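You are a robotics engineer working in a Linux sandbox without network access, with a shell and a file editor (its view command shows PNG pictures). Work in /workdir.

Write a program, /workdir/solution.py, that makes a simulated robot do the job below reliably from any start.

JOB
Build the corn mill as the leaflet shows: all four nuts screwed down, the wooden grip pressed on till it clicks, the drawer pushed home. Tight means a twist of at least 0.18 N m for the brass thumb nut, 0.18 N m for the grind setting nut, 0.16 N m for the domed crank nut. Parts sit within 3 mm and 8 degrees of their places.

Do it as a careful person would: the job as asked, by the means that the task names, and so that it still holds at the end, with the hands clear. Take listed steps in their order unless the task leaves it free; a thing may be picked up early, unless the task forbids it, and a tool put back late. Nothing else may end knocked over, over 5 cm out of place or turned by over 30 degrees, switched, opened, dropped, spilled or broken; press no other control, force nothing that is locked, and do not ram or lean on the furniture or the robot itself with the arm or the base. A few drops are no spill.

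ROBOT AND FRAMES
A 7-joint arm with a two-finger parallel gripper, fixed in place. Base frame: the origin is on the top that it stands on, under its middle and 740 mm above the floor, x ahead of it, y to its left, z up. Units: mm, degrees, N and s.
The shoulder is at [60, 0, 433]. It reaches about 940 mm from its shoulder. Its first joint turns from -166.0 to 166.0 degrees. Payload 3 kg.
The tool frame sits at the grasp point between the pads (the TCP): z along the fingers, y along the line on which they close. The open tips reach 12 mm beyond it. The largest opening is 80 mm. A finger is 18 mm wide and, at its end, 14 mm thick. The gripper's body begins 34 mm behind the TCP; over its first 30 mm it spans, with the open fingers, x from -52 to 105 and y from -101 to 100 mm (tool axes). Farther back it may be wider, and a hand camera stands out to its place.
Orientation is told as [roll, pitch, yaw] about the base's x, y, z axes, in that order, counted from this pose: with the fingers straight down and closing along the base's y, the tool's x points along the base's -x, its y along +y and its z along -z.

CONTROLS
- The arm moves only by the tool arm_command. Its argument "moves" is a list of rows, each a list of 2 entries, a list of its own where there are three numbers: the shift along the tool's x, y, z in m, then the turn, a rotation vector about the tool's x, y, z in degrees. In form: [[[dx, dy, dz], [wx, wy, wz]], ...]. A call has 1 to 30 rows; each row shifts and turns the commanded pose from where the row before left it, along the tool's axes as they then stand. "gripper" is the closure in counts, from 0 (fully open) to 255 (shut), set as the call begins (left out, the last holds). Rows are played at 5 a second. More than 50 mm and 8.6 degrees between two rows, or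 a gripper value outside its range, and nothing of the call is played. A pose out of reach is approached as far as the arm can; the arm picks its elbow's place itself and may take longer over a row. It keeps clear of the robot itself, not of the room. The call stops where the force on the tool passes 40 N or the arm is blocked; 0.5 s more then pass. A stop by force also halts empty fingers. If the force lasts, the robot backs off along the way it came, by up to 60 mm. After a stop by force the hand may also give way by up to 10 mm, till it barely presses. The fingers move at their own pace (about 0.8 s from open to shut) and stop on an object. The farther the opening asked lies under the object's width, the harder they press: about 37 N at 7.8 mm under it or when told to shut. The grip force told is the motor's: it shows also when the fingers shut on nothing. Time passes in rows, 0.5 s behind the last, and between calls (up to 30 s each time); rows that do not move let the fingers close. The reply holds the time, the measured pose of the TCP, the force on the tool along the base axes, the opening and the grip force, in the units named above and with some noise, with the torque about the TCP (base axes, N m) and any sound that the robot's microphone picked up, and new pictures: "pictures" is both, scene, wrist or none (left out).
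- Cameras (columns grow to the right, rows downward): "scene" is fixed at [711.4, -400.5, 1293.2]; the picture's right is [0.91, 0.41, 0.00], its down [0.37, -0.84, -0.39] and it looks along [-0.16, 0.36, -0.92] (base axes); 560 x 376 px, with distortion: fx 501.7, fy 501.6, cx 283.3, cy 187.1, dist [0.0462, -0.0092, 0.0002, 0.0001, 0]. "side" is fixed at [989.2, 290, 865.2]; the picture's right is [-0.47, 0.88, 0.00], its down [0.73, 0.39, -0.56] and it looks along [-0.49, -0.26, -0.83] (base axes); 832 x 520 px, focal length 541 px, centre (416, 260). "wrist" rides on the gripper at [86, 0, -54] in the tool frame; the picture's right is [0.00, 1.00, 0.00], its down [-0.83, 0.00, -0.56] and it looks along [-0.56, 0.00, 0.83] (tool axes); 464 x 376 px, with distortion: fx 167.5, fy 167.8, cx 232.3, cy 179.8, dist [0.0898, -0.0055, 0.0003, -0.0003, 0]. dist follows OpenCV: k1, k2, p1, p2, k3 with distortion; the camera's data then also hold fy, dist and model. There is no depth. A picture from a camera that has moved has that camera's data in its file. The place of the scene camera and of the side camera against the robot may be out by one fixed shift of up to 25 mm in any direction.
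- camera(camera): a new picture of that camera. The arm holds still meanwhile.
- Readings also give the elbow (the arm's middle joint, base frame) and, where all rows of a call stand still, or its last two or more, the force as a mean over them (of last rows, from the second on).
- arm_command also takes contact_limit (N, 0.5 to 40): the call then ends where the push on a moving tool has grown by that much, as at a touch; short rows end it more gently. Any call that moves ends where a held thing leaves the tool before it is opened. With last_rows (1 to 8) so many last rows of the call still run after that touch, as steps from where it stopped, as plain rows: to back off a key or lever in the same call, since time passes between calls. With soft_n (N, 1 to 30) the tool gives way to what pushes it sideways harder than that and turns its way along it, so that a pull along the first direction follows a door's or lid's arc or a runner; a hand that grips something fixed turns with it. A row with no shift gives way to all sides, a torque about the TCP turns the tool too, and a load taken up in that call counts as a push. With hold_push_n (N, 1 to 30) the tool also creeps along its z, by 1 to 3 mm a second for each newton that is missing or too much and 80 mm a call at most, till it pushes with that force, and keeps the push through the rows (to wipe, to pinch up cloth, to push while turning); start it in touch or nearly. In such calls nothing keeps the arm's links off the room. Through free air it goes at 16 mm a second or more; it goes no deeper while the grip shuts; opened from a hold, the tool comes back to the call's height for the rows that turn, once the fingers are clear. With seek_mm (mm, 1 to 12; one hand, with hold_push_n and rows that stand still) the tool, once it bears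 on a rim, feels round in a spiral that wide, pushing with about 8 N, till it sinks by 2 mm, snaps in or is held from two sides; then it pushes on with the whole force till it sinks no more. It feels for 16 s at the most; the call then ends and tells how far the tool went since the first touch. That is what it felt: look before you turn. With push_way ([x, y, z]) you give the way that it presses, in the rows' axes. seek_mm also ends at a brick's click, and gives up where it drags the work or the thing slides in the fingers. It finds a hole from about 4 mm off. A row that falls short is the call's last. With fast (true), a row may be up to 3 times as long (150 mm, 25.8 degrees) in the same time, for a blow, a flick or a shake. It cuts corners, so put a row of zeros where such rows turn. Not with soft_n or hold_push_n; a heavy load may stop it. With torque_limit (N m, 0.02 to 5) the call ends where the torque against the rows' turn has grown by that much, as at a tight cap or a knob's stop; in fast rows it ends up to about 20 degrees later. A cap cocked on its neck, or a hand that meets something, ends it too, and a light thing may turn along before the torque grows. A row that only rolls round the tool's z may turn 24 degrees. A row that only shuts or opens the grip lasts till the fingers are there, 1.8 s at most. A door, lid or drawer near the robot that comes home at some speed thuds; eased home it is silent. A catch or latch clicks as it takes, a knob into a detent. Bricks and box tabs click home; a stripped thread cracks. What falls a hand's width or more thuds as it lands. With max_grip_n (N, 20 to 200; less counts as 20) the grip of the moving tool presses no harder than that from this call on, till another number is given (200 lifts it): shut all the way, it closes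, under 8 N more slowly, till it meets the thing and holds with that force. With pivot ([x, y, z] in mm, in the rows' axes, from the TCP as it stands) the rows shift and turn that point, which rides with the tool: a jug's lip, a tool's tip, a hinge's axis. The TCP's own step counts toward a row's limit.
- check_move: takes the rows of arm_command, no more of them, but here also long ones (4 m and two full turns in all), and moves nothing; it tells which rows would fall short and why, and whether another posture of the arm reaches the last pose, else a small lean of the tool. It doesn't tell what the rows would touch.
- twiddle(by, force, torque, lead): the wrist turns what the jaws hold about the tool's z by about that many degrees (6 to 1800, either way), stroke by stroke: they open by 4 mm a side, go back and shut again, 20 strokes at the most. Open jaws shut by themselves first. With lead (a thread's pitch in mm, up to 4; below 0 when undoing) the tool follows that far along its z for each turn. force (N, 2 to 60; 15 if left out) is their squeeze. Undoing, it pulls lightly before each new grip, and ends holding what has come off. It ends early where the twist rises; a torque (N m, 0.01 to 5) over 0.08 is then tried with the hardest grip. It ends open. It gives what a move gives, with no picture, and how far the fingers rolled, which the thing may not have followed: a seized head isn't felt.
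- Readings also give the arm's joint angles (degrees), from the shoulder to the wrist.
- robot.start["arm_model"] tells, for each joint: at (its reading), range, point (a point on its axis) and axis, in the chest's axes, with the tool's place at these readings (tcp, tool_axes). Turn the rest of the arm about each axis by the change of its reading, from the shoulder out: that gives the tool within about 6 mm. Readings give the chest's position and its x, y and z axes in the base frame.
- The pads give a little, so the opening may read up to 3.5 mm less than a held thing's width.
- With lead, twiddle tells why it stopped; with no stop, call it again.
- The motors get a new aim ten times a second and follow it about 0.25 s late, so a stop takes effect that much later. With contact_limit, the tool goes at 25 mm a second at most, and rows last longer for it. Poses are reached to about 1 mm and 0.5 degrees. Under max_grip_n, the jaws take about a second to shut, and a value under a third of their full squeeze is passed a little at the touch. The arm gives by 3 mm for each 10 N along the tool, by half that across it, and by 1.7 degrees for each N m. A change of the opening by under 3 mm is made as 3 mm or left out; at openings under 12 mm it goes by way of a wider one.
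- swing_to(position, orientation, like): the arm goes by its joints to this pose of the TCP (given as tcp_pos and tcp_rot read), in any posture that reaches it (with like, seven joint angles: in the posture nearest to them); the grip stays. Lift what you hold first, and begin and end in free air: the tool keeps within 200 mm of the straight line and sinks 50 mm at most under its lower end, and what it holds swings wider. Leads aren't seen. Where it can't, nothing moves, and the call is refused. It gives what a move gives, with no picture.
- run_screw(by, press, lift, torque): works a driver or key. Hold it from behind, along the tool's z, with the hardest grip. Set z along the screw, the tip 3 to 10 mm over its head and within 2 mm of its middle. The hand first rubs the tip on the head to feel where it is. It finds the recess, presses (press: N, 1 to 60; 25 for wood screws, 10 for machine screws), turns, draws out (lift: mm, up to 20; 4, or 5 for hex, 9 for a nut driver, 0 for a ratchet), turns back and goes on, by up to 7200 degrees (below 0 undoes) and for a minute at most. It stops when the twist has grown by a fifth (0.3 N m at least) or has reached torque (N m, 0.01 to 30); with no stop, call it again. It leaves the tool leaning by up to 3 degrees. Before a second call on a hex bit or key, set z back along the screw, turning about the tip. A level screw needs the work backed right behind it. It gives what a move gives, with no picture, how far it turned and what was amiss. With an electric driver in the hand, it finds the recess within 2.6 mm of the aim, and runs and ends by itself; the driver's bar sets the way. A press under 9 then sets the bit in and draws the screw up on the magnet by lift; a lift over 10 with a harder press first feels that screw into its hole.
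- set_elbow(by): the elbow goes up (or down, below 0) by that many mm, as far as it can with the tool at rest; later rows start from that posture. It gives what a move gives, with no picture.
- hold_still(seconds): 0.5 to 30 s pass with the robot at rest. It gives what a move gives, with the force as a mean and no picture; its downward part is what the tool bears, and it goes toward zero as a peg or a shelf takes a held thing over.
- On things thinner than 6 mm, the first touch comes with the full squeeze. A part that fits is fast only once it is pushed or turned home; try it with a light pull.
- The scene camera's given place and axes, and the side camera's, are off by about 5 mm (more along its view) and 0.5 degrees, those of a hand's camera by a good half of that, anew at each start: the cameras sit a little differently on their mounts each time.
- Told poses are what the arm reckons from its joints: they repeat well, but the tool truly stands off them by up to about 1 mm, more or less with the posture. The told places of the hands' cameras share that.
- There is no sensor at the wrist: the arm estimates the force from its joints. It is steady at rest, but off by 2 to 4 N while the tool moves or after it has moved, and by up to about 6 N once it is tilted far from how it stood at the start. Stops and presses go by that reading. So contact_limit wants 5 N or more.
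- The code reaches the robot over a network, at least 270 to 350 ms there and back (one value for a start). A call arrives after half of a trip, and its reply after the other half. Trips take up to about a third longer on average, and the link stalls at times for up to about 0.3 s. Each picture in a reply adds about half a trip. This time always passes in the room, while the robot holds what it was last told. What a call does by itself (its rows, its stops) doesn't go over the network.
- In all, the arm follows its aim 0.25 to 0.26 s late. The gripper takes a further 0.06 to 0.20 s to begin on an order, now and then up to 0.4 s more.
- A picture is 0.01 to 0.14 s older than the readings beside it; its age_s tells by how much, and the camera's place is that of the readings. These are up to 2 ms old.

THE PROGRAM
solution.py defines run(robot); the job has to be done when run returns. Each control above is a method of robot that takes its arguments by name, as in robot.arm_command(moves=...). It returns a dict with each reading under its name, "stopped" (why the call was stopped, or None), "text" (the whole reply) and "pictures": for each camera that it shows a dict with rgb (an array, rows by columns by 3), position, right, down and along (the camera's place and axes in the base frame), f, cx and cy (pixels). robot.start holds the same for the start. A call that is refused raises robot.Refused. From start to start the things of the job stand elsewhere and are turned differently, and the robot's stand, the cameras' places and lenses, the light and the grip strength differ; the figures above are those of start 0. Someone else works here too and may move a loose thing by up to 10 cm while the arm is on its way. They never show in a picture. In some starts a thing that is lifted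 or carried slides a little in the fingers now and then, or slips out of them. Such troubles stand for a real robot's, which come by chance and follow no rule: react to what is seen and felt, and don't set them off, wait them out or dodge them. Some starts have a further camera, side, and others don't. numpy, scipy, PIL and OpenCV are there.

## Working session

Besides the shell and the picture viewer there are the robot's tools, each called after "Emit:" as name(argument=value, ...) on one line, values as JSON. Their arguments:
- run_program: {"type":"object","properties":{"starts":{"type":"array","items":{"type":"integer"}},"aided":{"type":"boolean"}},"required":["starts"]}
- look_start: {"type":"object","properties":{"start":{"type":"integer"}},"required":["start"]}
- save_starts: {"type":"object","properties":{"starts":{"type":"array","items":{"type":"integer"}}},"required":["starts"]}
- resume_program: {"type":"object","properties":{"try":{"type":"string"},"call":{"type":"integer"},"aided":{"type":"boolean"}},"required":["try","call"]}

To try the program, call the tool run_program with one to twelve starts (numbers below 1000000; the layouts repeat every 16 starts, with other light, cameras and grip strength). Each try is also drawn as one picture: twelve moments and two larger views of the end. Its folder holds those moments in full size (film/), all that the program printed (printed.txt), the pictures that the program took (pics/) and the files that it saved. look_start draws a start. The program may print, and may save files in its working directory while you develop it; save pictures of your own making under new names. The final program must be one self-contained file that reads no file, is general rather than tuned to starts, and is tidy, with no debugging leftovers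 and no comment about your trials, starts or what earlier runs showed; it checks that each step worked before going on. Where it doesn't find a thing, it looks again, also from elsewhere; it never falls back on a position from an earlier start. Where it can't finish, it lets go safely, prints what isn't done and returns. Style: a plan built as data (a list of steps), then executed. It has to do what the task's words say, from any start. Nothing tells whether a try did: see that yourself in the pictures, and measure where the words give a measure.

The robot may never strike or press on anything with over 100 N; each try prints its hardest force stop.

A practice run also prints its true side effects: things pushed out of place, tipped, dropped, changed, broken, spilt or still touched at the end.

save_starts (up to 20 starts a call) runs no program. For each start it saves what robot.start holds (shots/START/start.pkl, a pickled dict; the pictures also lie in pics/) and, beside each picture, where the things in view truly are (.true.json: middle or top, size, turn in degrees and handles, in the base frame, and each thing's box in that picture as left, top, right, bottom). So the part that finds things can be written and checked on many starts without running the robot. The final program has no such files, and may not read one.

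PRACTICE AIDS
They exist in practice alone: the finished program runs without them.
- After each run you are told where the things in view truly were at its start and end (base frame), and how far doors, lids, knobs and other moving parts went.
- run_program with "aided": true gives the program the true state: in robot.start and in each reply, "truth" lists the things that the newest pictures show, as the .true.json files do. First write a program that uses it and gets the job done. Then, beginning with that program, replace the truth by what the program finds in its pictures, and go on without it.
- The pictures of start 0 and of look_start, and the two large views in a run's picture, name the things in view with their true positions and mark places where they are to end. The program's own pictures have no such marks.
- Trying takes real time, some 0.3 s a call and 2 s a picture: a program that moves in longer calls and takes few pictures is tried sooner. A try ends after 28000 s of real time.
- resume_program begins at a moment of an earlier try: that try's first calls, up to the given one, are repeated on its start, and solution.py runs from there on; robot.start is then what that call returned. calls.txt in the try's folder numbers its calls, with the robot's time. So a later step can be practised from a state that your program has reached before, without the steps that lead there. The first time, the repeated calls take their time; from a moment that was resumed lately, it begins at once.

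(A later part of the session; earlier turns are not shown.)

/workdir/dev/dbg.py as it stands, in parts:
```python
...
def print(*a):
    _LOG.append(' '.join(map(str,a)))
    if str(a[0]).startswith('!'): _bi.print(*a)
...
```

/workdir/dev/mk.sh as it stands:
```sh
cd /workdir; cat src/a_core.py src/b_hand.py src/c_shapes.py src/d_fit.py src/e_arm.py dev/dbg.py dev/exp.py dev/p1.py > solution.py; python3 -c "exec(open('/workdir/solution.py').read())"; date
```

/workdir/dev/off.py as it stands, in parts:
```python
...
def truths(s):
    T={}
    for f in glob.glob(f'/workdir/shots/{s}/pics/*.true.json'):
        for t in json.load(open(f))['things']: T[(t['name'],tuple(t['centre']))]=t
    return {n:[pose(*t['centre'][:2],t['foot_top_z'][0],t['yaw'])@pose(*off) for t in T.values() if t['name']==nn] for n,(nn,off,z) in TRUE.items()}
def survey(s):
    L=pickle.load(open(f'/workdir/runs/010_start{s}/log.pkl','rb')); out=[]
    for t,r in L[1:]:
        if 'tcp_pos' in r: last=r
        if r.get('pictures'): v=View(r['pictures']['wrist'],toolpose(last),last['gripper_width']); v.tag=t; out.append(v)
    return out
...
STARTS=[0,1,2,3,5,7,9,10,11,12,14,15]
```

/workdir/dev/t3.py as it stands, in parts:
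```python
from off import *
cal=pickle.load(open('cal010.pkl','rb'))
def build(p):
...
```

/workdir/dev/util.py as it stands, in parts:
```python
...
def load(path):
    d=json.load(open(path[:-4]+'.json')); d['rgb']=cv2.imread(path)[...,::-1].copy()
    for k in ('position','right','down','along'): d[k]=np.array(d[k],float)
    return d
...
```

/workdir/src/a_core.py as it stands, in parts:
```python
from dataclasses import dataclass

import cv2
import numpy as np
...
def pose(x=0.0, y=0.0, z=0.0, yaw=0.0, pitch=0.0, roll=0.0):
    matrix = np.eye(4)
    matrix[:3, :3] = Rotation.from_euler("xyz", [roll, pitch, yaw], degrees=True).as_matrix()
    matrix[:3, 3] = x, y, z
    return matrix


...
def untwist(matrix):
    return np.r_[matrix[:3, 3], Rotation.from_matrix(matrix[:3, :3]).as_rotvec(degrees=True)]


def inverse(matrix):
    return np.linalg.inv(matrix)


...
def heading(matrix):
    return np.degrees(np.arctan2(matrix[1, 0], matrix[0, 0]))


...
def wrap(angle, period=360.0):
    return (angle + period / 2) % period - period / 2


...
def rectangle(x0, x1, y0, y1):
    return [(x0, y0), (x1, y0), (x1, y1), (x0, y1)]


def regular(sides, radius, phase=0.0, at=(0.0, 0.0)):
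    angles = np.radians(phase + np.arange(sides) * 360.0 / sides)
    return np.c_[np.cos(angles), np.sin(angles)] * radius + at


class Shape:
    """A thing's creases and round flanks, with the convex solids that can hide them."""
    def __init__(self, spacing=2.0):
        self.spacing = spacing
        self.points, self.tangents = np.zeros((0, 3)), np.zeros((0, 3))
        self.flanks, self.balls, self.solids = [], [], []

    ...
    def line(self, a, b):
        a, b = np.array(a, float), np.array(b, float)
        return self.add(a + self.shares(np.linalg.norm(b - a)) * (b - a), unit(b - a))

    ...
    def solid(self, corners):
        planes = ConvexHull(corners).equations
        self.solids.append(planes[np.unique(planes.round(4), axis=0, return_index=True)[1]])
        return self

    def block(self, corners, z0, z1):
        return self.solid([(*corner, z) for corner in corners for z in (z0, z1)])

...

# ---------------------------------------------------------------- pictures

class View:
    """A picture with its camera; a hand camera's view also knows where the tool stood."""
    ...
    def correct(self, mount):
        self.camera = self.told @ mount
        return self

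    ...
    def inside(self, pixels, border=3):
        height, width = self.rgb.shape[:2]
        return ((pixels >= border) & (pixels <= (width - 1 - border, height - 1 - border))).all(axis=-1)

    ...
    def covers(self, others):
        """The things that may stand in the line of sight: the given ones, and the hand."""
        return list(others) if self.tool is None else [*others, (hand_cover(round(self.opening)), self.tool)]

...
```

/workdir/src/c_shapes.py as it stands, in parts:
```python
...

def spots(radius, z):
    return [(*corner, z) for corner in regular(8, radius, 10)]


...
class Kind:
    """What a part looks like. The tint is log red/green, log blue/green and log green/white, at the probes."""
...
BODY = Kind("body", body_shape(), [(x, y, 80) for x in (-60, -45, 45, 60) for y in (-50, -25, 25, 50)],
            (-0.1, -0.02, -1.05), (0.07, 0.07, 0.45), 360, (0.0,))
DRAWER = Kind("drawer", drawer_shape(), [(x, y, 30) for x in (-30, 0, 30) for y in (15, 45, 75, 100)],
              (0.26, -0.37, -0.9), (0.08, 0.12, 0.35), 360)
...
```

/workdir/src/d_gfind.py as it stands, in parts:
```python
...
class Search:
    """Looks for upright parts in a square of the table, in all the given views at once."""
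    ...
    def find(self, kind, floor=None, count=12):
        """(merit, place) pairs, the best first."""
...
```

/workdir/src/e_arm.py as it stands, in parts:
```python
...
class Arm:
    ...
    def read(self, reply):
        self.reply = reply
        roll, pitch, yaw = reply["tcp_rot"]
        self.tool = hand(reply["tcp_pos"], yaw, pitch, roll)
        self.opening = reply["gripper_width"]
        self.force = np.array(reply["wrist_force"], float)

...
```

View /workdir/dev/t.png

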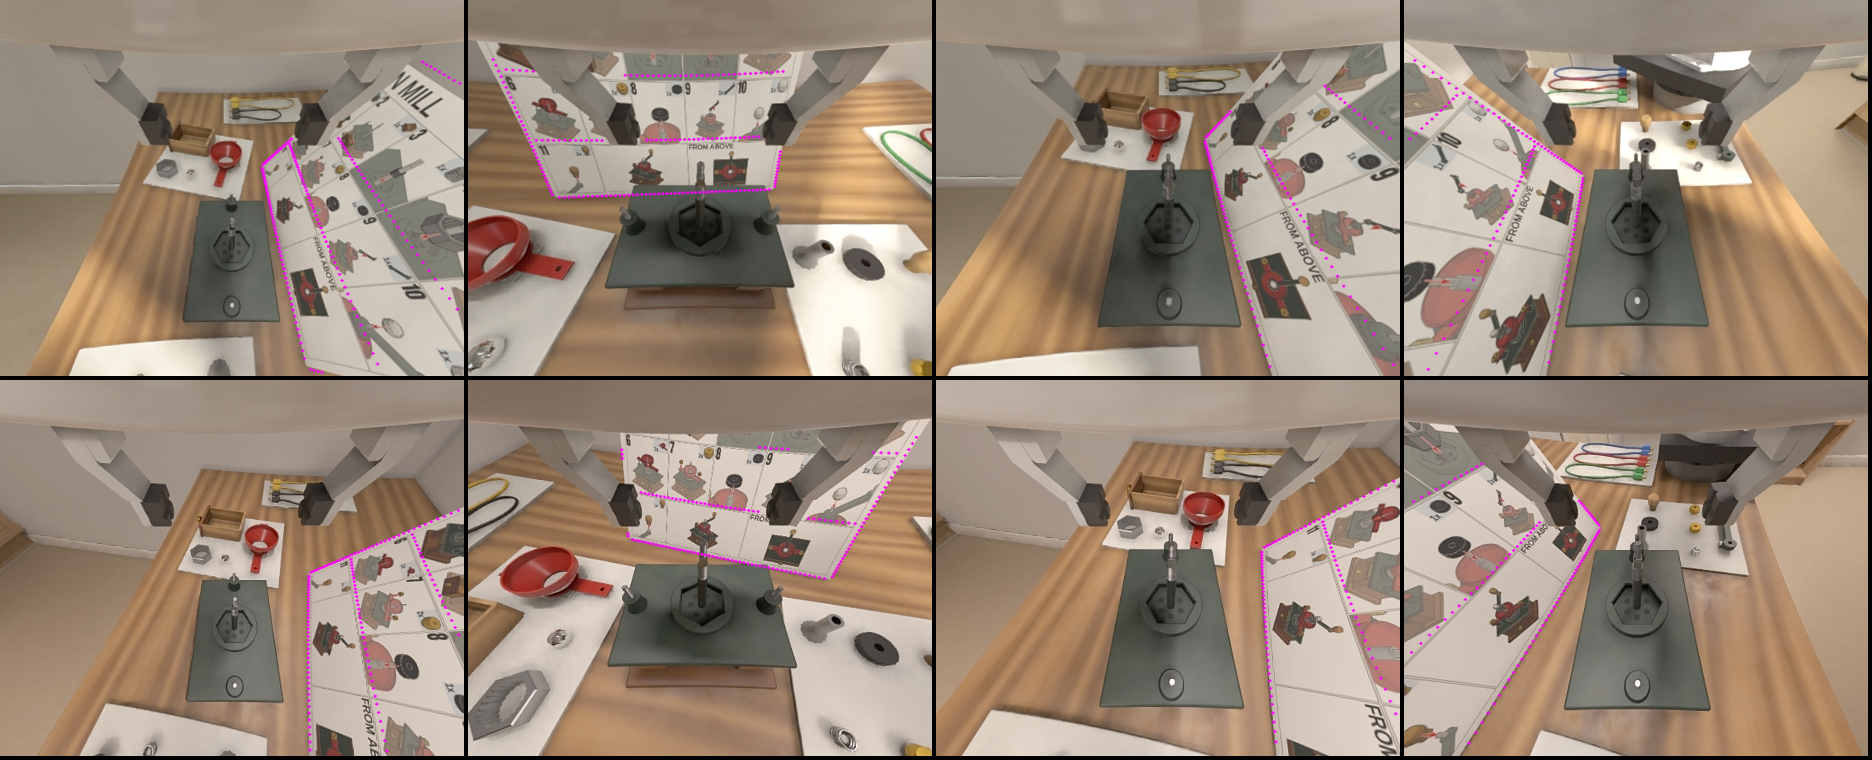

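```bash
cd /workdir && python3 - <<'E'
s=open('src/a_core.py').read()
s=s.replace("self.flanks, self.balls, self.solids = [], [], []","self.flanks, self.balls, self.solids, self.hulls = [], [], [], []")
s=s.replace('''        planes = ConvexHull(corners).equations
        self.solids.append(planes[np.unique(planes.round(4), axis=0, return_index=True)[1]])
        return self
''','''        hull = ConvexHull(corners)
        self.hulls.append(hull)
        self.solids.append(hull.equations[np.unique(hull.equations.round(4), axis=0, return_index=True)[1]])
        return self

    @cached_property
    def cloud(self):
        """Points spread over the solids' faces."""
        points = []
        for a, b, c in (hull.points[face] for hull in self.hulls for face in hull.simplices):
            count = int(np.linalg.norm([a - b, b - c, c - a], axis=1).max() / (2 * self.spacing)) + 1
            u, v = np.array(np.triu_indices(count + 1))[..., None] / count
            points.append(a + u * (b - a) + (1 - v) * (c - a))
        points = np.vstack(points)
        return points[np.unique(np.round(points / self.spacing), axis=0, return_index=True)[1]]

    def gap(self, points):
        """The least distance, roughly, from the points to the solids; below 0 inside."""
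        return min((points @ planes[:, :3].T + planes[:, 3]).max(axis=1).min(initial=99) for planes in self.solids)
''')
s=s.replace("from dataclasses import dataclass\n","from dataclasses import dataclass\nfrom functools import cache, cached_property\n")
open('src/a_core.py','w').write(s)
s=open('src/c_shapes.py').read()
s=s.replace('''def spots(''','''def leaflet_shape():
    """Origin under the middle of the lower edge; the sheet leans back towards +y."""
    shape = Shape(6.0).solid([(x, y, z) for x in (-210, 210) for y, z in ((0, 0), (0, 4), (150, 264), (195, 0))])
    for side in (-210, 210):
        shape.line((side, 0, 4), (side, 150, 264))
    return shape.line((-210, 0, 4), (210, 0, 4)).line((-200, 50, 90.7), (200, 50, 90.7))


def spots(''')
s=s.replace('''DRAWER = Kind''','''LEAFLET = Kind("leaflet", leaflet_shape(), [(x, y, 4 + 1.73 * y) for x in range(-200, 201, 25) for y in (5, 12)],
               (0, 0, -0.15), (0.07, 0.07, 0.35), 360, (0.0,))
DRAWER = Kind''')
open('src/c_shapes.py','w').write(s)
E
cat > src/b_hand.py <<'E'


# ---------------------------------------------------------------- the hand, in the tool's axes

@cache
def fingers(opening):
    shape = Shape()
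    for side in (-1, 1):
        def level(z, inner, outer, half):
            return [(x, side * (opening / 2 + y), z) for x in (-half, half) for y in (inner, outer)]
        shape.solid(level(12.5, -0.5, 14.5, 9.5) + level(-10, -0.5, 18, 9.5))
        shape.solid(level(-6, 2, 18, 9.5) + level(-40, 6, 28, 11))
    return shape


def palm_shape():
    """The gripper's body with the box on its one side, the camera on its other, and the wrist."""
    bar = [(17, 96, -33.5), (19, 101, -55), (24, 103, -80), (32, 103, -100), (32, 103, -130)]
    shape = Shape().solid([(sx * x, sy * y, z) for x, y, z in bar for sx in (-1, 1) for sy in (-1, 1)])
    shape.block(rectangle(-53, -20, -25, 25), -100, -41).block(rectangle(75, 107, -20, 20), -100, -48)
    return shape.block(rectangle(20, 90, -18, 18), -110, -70).block(regular(8, 62), -280, -110)


PALM = palm_shape()
PALM_COVER = Shape().block(rectangle(-32, 32, -104, 104), -90, -37)
E
sed -i 's/return list(others) if self.tool is None else \[\*others, (hand_cover(round(self.opening)), self.tool)\]/hand_parts = () if self.tool is None else (PALM_COVER, fingers(round(self.opening)))\n        return [*others, *((shape, self.tool) for shape in hand_parts)]/' src/a_core.py
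cd dev && cat > t4.py <<'E'
from off import *
cal=pickle.load(open('cal010.pkl','rb'))
LF={0:(580,-315,180),1:(567,-315,-178),2:(88,-655,133),3:(103,-660,135),5:(549,-349,180),7:(631,-376,-178),9:(556,-363,174),10:(130,-685,137),11:(633,-379,-172),12:(112,-713,127),14:(559,-334,-176),15:(547,-421,179)}
if sys.argv[1]=='0':
  for s in STARTS:
    V=survey(s); B,m=cal[s]; t=time.time()
    for v in V: v.correct(m)
    S=Search(V,B[:3,3],480,5.0,[(BODY.shape,B)]); L=pose(*LF[s][:2],0,LF[s][2])@pose(0,-95)
    print(s,[(round(q,2),untwist(inverse(L)@c)[[0,1,5]].round().tolist()) for q,c in S.find(LEAFLET,count=8)[:3]],f'{time.time()-t:.0f}s',flush=True)
else:
  for s in range(16):
    st=pickle.load(open(f'/workdir/shots/{s}/start.pkl','rb')); B=truths(s)['body'][0]; o=f'B{s} '; t=time.time()
    for cam in ('scene','side'):
        v=View(st['pictures'][cam]); C=Search([v],(350,-150),750,5.0).find(BODY,count=6)
        good=lambda c: np.linalg.norm(c[:2,3]-B[:2,3])<45 and abs(wrap(heading(c)-heading(B),180))<10
        o+=f"| {cam} {max([q for q,c in C if good(c)]+[0]):.2f}/{max([q for q,c in C if not good(c)]+[0]):.2f} "
    print(o,f'{time.time()-t:.0f}s',flush=True)
E
export OMP_NUM_THREADS=1 OPENBLAS_NUM_THREADS=1; python3 t4.py 0 > a.txt & python3 t4.py 1; wait; cat a.txt
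```

```text
B0 | scene 0.58/0.00 | side 0.68/0.00  2s
B1 | scene 0.53/0.00 | side 0.59/0.00  2s
B2 | scene 0.55/0.00 | side 0.49/0.00  2s
B3 | scene 0.37/0.16 | side 0.65/0.34  2s
B4 | scene 0.56/0.00 | side 0.54/0.00  1s
B5 | scene 0.57/0.00 | side 0.57/0.00  1s
B6 | scene 0.65/0.00 | side 0.60/0.00  2s
B7 | scene 0.61/0.00 | side 0.52/0.00  1s
B8 | scene 0.57/0.00 | side 0.61/0.00  1s
B9 | scene 0.68/0.00 | side 0.59/0.00  1s
B10 | scene 0.65/0.00 | side 0.63/0.00  1s
B11 | scene 0.67/0.00 | side 0.60/0.00  1s
B12 | scene 0.66/0.22 | side 0.51/0.00  1s
B13 | scene 0.61/0.00 | side 0.67/0.00  1s
B14 | scene 0.57/0.00 | side 0.42/0.00  1s
B15 | scene 0.56/0.00 | side 0.66/0.00  1s
0 [(0.71, [0.0, -2.0, -0.0]), (0.56, [-11.0, -1.0, -0.0]), (0.53, [-25.0, -1.0, -0.0])] 1s
1 [(0.53, [29.0, -1.0, 0.0]), (0.51, [-47.0, -1.0, 0.0]), (0.48, [3.0, -3.0, 1.0])] 1s
2 [(0.73, [2.0, -1.0, -0.0]), (0.61, [-23.0, -1.0, -0.0]), (0.57, [-47.0, -1.0, -0.0])] 1s
3 [(0.61, [0.0, -1.0, -0.0]), (0.55, [26.0, -1.0, -0.0]), (0.5, [-19.0, -1.0, -0.0])] 1s
5 [(0.65, [-3.0, -1.0, -0.0]), (0.52, [-59.0, -1.0, -0.0]), (0.52, [5.0, -1.0, -0.0])] 1s
7 [(0.52, [-2.0, -3.0, -1.0]), (0.45, [17.0, -4.0, -1.0]), (0.42, [-14.0, -3.0, -1.0])] 1s
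9 [(0.6, [-1.0, 1.0, -1.0]), (0.54, [-12.0, 1.0, -1.0]), (0.46, [18.0, 1.0, -1.0])] 1s
10 [(0.64, [-15.0, 5.0, -179.0]), (0.6, [7.0, 5.0, -179.0]), (0.54, [-2.0, -4.0, -1.0])] 1s
11 [(0.55, [-0.0, -1.0, -0.0]), (0.49, [19.0, -1.0, -0.0]), (0.48, [-58.0, -1.0, -0.0])] 1s
12 [(0.7, [1.0, -1.0, 0.0]), (0.53, [22.0, -1.0, 0.0]), (0.53, [-13.0, -1.0, -2.0])] 1s
14 [(0.61, [-1.0, -1.0, -1.0]), (0.54, [-6.0, -1.0, -0.0]), (0.54, [21.0, -1.0, -0.0])] 1s
15 [(0.54, [-77.0, -0.0, -0.0]), (0.54, [5.0, -1.0, -0.0]), (0.52, [41.0, -1.0, -0.0])] 1s
```

```bash
cd /workdir && ls -la . src dev runs | head -150 && wc -l src/*.py dev/*.py
```

```text
.:
total 64
drwxr-xr-x  8 agent agent  4096 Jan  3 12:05 .
drwxr-xr-x 22 root  root   4096 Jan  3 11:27 ..
drwxr-xr-x  2 agent agent  4096 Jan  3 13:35 dev
drwxr-xr-x  2 agent agent  4096 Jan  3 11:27 pics
drwxr-xr-x 25 agent agent  4096 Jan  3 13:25 runs
drwxr-xr-x 18 agent agent  4096 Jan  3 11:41 shots
-rw-r--r--  1 agent agent 25629 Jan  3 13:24 solution.py
drwxr-xr-x  2 agent agent  4096 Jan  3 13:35 src
drwxr-xr-x  3 agent agent  4096 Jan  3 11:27 start0

dev:
total 7400
drwxr-xr-x 2 agent agent    4096 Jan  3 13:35 .
drwxr-xr-x 8 agent agent    4096 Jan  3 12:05 ..
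-rw-r--r-- 1 agent agent    1080 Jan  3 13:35 a.txt
-rw-r--r-- 1 agent agent    1184 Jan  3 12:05 body5.pkl
-rw-r--r-- 1 agent agent    4010 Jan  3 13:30 cal010.pkl
-rw-r--r-- 1 agent agent     566 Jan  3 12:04 crop.py
-rw-r--r-- 1 agent agent    2114 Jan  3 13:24 dbg.py
-rw-r--r-- 1 agent agent    2170 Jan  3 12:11 exp.py
-rw-r--r-- 1 agent agent    1600 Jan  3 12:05 fit_body.py
-rw-r--r-- 1 agent agent    3294 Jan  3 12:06 fit_parts.py
-rw-r--r-- 1 agent agent    2504 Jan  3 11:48 lib0.py
-rw-r--r-- 1 agent agent     195 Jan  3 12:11 mk.sh
-rw-r--r-- 1 agent agent     662 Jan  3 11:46 mont.py
-rw-r--r-- 1 agent agent    1440 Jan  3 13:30 off.py
-rw-r--r-- 1 agent agent 3989820 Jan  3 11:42 ov.png
-rw-r--r-- 1 agent agent     879 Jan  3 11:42 ov.py
-rw-r--r-- 1 agent agent     334 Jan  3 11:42 ov2.py
-rw-r--r-- 1 agent agent    1182 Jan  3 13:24 p1.py
-rw-r--r-- 1 agent agent    3194 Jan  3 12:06 parts5.pkl
-rw-r--r-- 1 agent agent    1194 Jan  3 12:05 r1.py
-rw-r--r-- 1 agent agent 1881990 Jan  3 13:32 t.png
-rw-r--r-- 1 agent agent     746 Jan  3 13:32 t1.py
-rw-r--r-- 1 agent agent 1589993 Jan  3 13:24 t2.png
-rw-r--r-- 1 agent agent    1755 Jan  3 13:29 t2.py
-rw-r--r-- 1 agent agent     949 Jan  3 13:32 t3.py
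-rw-r--r-- 1 agent agent    1157 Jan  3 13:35 t4.py
-rw-r--r-- 1 agent agent     672 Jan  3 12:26 tagm.py
-rw-r--r-- 1 agent agent    5132 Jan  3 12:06 util.py

runs:
total 100
drwxr-xr-x 25 agent agent 4096 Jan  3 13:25 .
drwxr-xr-x  8 agent agent 4096 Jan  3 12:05 ..
drwxr-xr-x  3 agent agent 4096 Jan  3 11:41 002_start1
drwxr-xr-x  4 agent agent 4096 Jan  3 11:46 003_start5
drwxr-xr-x  4 agent agent 4096 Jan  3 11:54 004_start5
drwxr-xr-x  4 agent agent 4096 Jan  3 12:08 005_start0
drwxr-xr-x  4 agent agent 4096 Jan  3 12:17 006_start4
drwxr-xr-x  4 agent agent 4096 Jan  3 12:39 007_start4
drwxr-xr-x  4 agent agent 4096 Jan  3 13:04 008_start4
drwxr-xr-x  4 agent agent 4096 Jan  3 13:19 009_start4
drwxr-xr-x  4 agent agent 4096 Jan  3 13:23 010_start0
drwxr-xr-x  4 agent agent 4096 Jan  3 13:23 010_start1
drwxr-xr-x  4 agent agent 4096 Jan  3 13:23 010_start10
drwxr-xr-x  4 agent agent 4096 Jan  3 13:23 010_start11
drwxr-xr-x  4 agent agent 4096 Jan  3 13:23 010_start12
drwxr-xr-x  4 agent agent 4096 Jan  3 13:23 010_start14
drwxr-xr-x  4 agent agent 4096 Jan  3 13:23 010_start15
drwxr-xr-x  4 agent agent 4096 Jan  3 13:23 010_start2
drwxr-xr-x  4 agent agent 4096 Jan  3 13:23 010_start3
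drwxr-xr-x  4 agent agent 4096 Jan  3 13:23 010_start5
drwxr-xr-x  4 agent agent 4096 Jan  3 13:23 010_start7
drwxr-xr-x  4 agent agent 4096 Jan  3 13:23 010_start9
drwxr-xr-x  4 agent agent 4096 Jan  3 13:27 011_start15
drwxr-xr-x  4 agent agent 4096 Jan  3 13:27 011_start4
drwxr-xr-x  4 agent agent 4096 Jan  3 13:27 011_start8

src:
total 56
drwxr-xr-x 2 agent agent  4096 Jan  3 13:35 .
drwxr-xr-x 8 agent agent  4096 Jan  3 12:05 ..
-rw-r--r-- 1 agent agent 12516 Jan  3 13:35 a_core.py
-rw-r--r-- 1 agent agent  1084 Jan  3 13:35 b_hand.py
-rw-r--r-- 1 agent agent  4696 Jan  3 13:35 c_shapes.py
-rw-r--r-- 1 agent agent  2308 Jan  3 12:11 d_fit.py
-rw-r--r-- 1 agent agent  5382 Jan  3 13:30 d_gfind.py
-rw-r--r-- 1 agent agent  4348 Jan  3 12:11 e_arm.py
  270 src/a_core.py
   25 src/b_hand.py
   92 src/c_shapes.py
   42 src/d_fit.py
   94 src/d_gfind.py
  107 src/e_arm.py
   11 dev/crop.py
   32 dev/dbg.py
   33 dev/exp.py
   23 dev/fit_body.py
   53 dev/fit_parts.py
   50 dev/lib0.py
   15 dev/mont.py
   19 dev/off.py
   13 dev/ov.py
    7 dev/ov2.py
   18 dev/p1.py
   13 dev/r1.py
   14 dev/t1.py
   23 dev/t2.py
   17 dev/t3.py
   17 dev/t4.py
   10 dev/tagm.py
   82 dev/util.py
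 1080 total
```

```bash
cd /workdir && cat src/a_core.py src/b_hand.py
```

```text
from dataclasses import dataclass
from functools import cache, cached_property

import cv2
import numpy as np
from scipy import fft
from scipy.spatial import ConvexHull
from scipy.spatial.transform import Rotation

# ---------------------------------------------------------------- poses (4 x 4 matrices, mm and degrees)

DOWN = np.diag([-1.0, 1.0, -1.0, 1.0])


def pose(x=0.0, y=0.0, z=0.0, yaw=0.0, pitch=0.0, roll=0.0):
    matrix = np.eye(4)
    matrix[:3, :3] = Rotation.from_euler("xyz", [roll, pitch, yaw], degrees=True).as_matrix()
    matrix[:3, 3] = x, y, z
    return matrix


def twist(vector):
    """The pose of a shift (first three numbers) and a rotation vector (last three)."""
    matrix = np.eye(4)
    matrix[:3, :3] = Rotation.from_rotvec(vector[3:], degrees=True).as_matrix()
    matrix[:3, 3] = vector[:3]
    return matrix


def untwist(matrix):
    return np.r_[matrix[:3, 3], Rotation.from_matrix(matrix[:3, :3]).as_rotvec(degrees=True)]


def inverse(matrix):
    return np.linalg.inv(matrix)


def apply(matrix, points):
    return np.asarray(points, float) @ matrix[:3, :3].T + matrix[:3, 3]


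def heading(matrix):
    return np.degrees(np.arctan2(matrix[1, 0], matrix[0, 0]))


def lean(matrix):
    return np.degrees(np.arccos(np.clip(matrix[2, 2], -1, 1)))


def wrap(angle, period=360.0):
    return (angle + period / 2) % period - period / 2


def unit(vector):
    return vector / (np.linalg.norm(vector, axis=-1, keepdims=True) + 1e-9)


# ---------------------------------------------------------------- outline models

def rectangle(x0, x1, y0, y1):
    return [(x0, y0), (x1, y0), (x1, y1), (x0, y1)]


def regular(sides, radius, phase=0.0, at=(0.0, 0.0)):
    angles = np.radians(phase + np.arange(sides) * 360.0 / sides)
    return np.c_[np.cos(angles), np.sin(angles)] * radius + at


class Shape:
    """A thing's creases and round flanks, with the convex solids that can hide them."""

    def __init__(self, spacing=2.0):
        self.spacing = spacing
        self.points, self.tangents = np.zeros((0, 3)), np.zeros((0, 3))
        self.flanks, self.balls, self.solids, self.hulls = [], [], [], []

    def add(self, points, tangents):
        self.points = np.vstack([self.points, points])
        self.tangents = np.vstack([self.tangents, np.broadcast_to(tangents, np.shape(points))])
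        return self

    def shares(self, length):
        count = max(2, int(length / self.spacing + 0.37))
        return ((np.arange(count) + 0.5) / count)[:, None]

    def line(self, a, b):
        a, b = np.array(a, float), np.array(b, float)
        return self.add(a + self.shares(np.linalg.norm(b - a)) * (b - a), unit(b - a))

    def loop(self, corners, z):
        for a, b in zip(corners, np.roll(corners, -1, axis=0)):
            self.line((*a, z), (*b, z))
        return self

    def circle(self, radius, z, at=(0.0, 0.0)):
        angle = 2 * np.pi * self.shares(max(2 * np.pi * radius, 12 * self.spacing))
        cos, sin = np.cos(angle), np.sin(angle)
        return self.add(np.c_[at[0] + radius * cos, at[1] + radius * sin, 0 * cos + z], np.c_[-sin, cos, 0 * cos])

    def solid(self, corners):
        hull = ConvexHull(corners)
        self.hulls.append(hull)
        self.solids.append(hull.equations[np.unique(hull.equations.round(4), axis=0, return_index=True)[1]])
        return self

    @cached_property
    def cloud(self):
        """Points spread over the solids' faces."""
        points = []
        for a, b, c in (hull.points[face] for hull in self.hulls for face in hull.simplices):
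            count = int(np.linalg.norm([a - b, b - c, c - a], axis=1).max() / (2 * self.spacing)) + 1
            u, v = np.array(np.triu_indices(count + 1))[..., None] / count
            points.append(a + u * (b - a) + (1 - v) * (c - a))
        points = np.vstack(points)
        return points[np.unique(np.round(points / self.spacing), axis=0, return_index=True)[1]]

    def gap(self, points):
        """The least distance, roughly, from the points to the solids; below 0 inside."""
        return min((points @ planes[:, :3].T + planes[:, 3]).max(axis=1).min(initial=99) for planes in self.solids)

    def block(self, corners, z0, z1):
        return self.solid([(*corner, z) for corner in corners for z in (z0, z1)])

    def prism(self, corners, z0, z1):
        for corner in corners:
            self.line((*corner, z0), (*corner, z1))
        return self.loop(corners, z0).loop(corners, z1).block(corners, z0, z1)

    def lathe(self, profile, at=(0.0, 0.0), rims=(0, -1)):
        """A turned form, from (radius, z) pairs going up; rims lists the pairs that show as creases."""
        for (r0, z0), (r1, z1) in zip(profile, profile[1:]):
            self.flanks.append((at, r0, z0, r1, z1))
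            self.solid([(*c, z) for r, z in ((r0, z0), (r1, z1)) for c in regular(14, r, 0, at)])
        for index in rims:
            self.circle(*profile[index], at)
        return self

    def ball(self, radius, z):
        self.balls.append((np.array([0.0, 0.0, z]), radius))
        rings = [(radius * np.cos(angle), z + radius * np.sin(angle)) for angle in np.radians([-70, -35, 0, 35, 70])]
        return self.solid([(*corner, height) for r, height in rings for corner in regular(10, r)])

    def edges(self, eye):
        """The creases, and the contours of flanks and balls as seen from the eye."""
        points, tangents = [self.points], [self.tangents]
        for centre, radius in self.balls:
            sight, share = unit(eye - centre), radius / np.linalg.norm(eye - centre)
            across = unit(np.cross(sight, (0.01, 0.02, 1.0)))
            angle = 2 * np.pi * self.shares(2 * np.pi * radius)
            spokes = np.cos(angle) * across + np.sin(angle) * np.cross(sight, across)
            points.append(centre + radius * (share * sight + np.sqrt(max(1 - share ** 2, 0)) * spokes))
            tangents.append(np.cross(sight, spokes))
        for at, r0, z0, r1, z1 in self.flanks:
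            towards = eye[:2] - at
            cosine = (r0 + (r1 - r0) * (eye[2] - z0) / (z1 - z0)) / (np.linalg.norm(towards) + 1e-9)
            for side in (-1, 1) if abs(cosine) < 0.97 else ():
                angle = np.arctan2(towards[1], towards[0]) + side * np.arccos(cosine)
                a, b = (np.array([at[0] + r * np.cos(angle), at[1] + r * np.sin(angle), z])
                        for r, z in ((r0, z0), (r1, z1)))
                points.append(a + self.shares(np.hypot(r1 - r0, z1 - z0)) * (b - a))
                tangents.append(np.broadcast_to(unit(b - a), points[-1].shape))
        return np.vstack(points), np.vstack(tangents)

    def hides(self, points, eye, margin=-0.25):
        """Which of the points lie behind one of the solids, grown by the margin."""
        hidden = np.zeros(len(points), bool)
        for planes in self.solids:
            start = points @ planes[:, :3].T + planes[:, 3] - margin
            end = eye @ planes[:, :3].T + planes[:, 3] - margin
            crossing = start / np.where(np.abs(start - end) < 1e-9, 1e-9, start - end)
            enter = np.where(start > 0, np.where(end > 0, 2.0, crossing), 0.0).max(axis=1)
            leave = np.where((start <= 0) & (end > 0), crossing, 1.0).min(axis=1)
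            hidden |= enter < leave
        return hidden


# ---------------------------------------------------------------- pictures

class View:
    """A picture with its camera; a hand camera's view also knows where the tool stood."""

    def __init__(self, picture, tool=None, opening=None):
        self.rgb = np.asarray(picture["rgb"])
        self.image = cv2.GaussianBlur(self.rgb.astype(np.float32), (0, 0), 0.6)
        axes = np.array([picture["right"], picture["down"], picture["along"]], float).T
        self.told = np.eye(4)
        self.told[:3, :3] = Rotation.from_matrix(axes).as_matrix()
        self.told[:3, 3] = picture["position"]
        self.focal = np.array([picture["f"], picture.get("fy", picture["f"])])
        self.centre = np.array([picture["cx"], picture["cy"]])
        self.dist = np.array(picture.get("dist", np.zeros(5)), float)
        self.tool, self.opening = tool, opening
        self.camera = self.told
        self.clear = np.ones(self.rgb.shape[:2], np.float32)
        darkest = self.image.min(axis=2)
        white = self.image[darkest >= np.percentile(darkest, 85)].mean(axis=0)
        self.tint = np.float32(np.log((self.image + 10) / (white + 10)) @ [[1, 0, 0], [-1, -1, 1], [0, 1, 0]])

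    def correct(self, mount):
        self.camera = self.told @ mount
        return self

    def pixels(self, local):
        """The pixels of points given in the camera's own axes."""
        depth = np.maximum(local[..., 2], 1.0)
        x, y = np.clip(local[..., 0] / depth, -2, 2), np.clip(local[..., 1] / depth, -2, 2)
        k1, k2, p1, p2, k3 = self.dist
        r2 = x * x + y * y
        gain = 1 + r2 * (k1 + r2 * (k2 + r2 * k3))
        bent = np.stack([x * gain + 2 * p1 * x * y + p2 * (r2 + 2 * x * x),
                         y * gain + p1 * (r2 + 2 * y * y) + 2 * p2 * x * y], axis=-1)
        return bent * self.focal + self.centre

    def project(self, points):
        return self.pixels(apply(inverse(self.camera), points))

    def inside(self, pixels, border=3):
        height, width = self.rgb.shape[:2]
        return ((pixels >= border) & (pixels <= (width - 1 - border, height - 1 - border))).all(axis=-1)

    def sample(self, pixels, image=None):
        pixels = pixels.astype(np.float32)
        return cv2.remap(self.image if image is None else image, pixels[..., 0], pixels[..., 1],
                         cv2.INTER_CUBIC, borderMode=cv2.BORDER_REPLICATE)

    def covers(self, others):
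        """The things that may stand in the line of sight: the given ones, and the hand."""
        hand_parts = () if self.tool is None else (PALM_COVER, fingers(round(self.opening)))
        return [*others, *((shape, self.tool) for shape in hand_parts)]

    def mask(self, others=()):
        """Notes which pixels show neither the hand nor one of the others."""
        height, width = self.rgb.shape[:2]
        pixels = np.dstack(np.meshgrid(np.arange(2.0, width, 4), np.arange(2.0, height, 4)))
        rays = cv2.undistortPoints(((pixels - self.centre) / self.focal).reshape(-1, 1, 2), np.eye(3), self.dist)
        far = apply(self.camera, 2000 * np.c_[rays[:, 0], np.ones(len(rays))])
        hidden = np.zeros(len(far), bool)
        for other, there in self.covers(others):
            hidden |= other.hides(apply(inverse(there), far), apply(inverse(there), self.camera[:3, 3]), 2.0)
        self.clear = cv2.resize(np.float32(~hidden).reshape(pixels.shape[:2]), (width, height))
        return self

    def outline(self, shape, place, others=()):
        """The shape's visible edge points (in its own axes), their pixels and their normals."""
        eye = self.camera[:3, 3]
        own_eye = apply(inverse(place), eye)
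        points, tangents = shape.edges(own_eye)
        world = apply(place, points)
        pixels = self.project(world)
        along = self.project(apply(place, points + 0.5 * tangents)) - pixels
        keep = self.inside(pixels) & ~shape.hides(points, own_eye)
        keep &= (world - eye) @ self.camera[:3, 2] > 20
        for other, there in self.covers(others):
            back = inverse(there)
            keep &= ~other.hides(apply(back, world), apply(back, eye), 0.8)
        return np.flatnonzero(keep), points[keep], pixels[keep], unit(along[keep]) @ [[0, 1], [-1, 0]]

    def find_edges(self, pixels, normals, reach):
        """How far along each normal the nearest clear edge lies, and how clear it is (0 to 1)."""
        steps = np.arange(-np.ceil(2 * reach) - 2, np.ceil(2 * reach) + 2.5) / 2
        profile = self.sample(pixels[:, None] + steps[:, None] * normals[:, None])
        slope = np.linalg.norm(profile[:, 2:] - profile[:, :-2], axis=2)
        before, middle, after = slope[:, :-2], slope[:, 1:-1], slope[:, 2:]
        peaks = (middle >= before) & (middle > after)
        merit = peaks * np.sqrt(middle) * np.exp(-(steps[2:-2] / reach) ** 2)
        rows, best = np.arange(len(pixels)), merit.argmax(axis=1)
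        before, middle, after = before[rows, best], middle[rows, best], after[rows, best]
        offset = steps[2:-2][best] + 0.25 * (before - after) / np.minimum(before - 2 * middle + after, -1e-6)
        found = peaks[rows, best]
        return np.where(found, offset, 0.0), found * middle ** 2 / (middle ** 2 + 8.0 ** 2)


# ---------------------------------------------------------------- the hand, in the tool's axes

@cache
def fingers(opening):
    shape = Shape()
    for side in (-1, 1):
        def level(z, inner, outer, half):
            return [(x, side * (opening / 2 + y), z) for x in (-half, half) for y in (inner, outer)]
        shape.solid(level(12.5, -0.5, 14.5, 9.5) + level(-10, -0.5, 18, 9.5))
        shape.solid(level(-6, 2, 18, 9.5) + level(-40, 6, 28, 11))
    return shape


def palm_shape():
    """The gripper's body with the box on its one side, the camera on its other, and the wrist."""
    bar = [(17, 96, -33.5), (19, 101, -55), (24, 103, -80), (32, 103, -100), (32, 103, -130)]
    shape = Shape().solid([(sx * x, sy * y, z) for x, y, z in bar for sx in (-1, 1) for sy in (-1, 1)])
    shape.block(rectangle(-53, -20, -25, 25), -100, -41).block(rectangle(75, 107, -20, 20), -100, -48)
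    return shape.block(rectangle(20, 90, -18, 18), -110, -70).block(regular(8, 62), -280, -110)


PALM = palm_shape()
PALM_COVER = Shape().block(rectangle(-32, 32, -104, 104), -90, -37)
```

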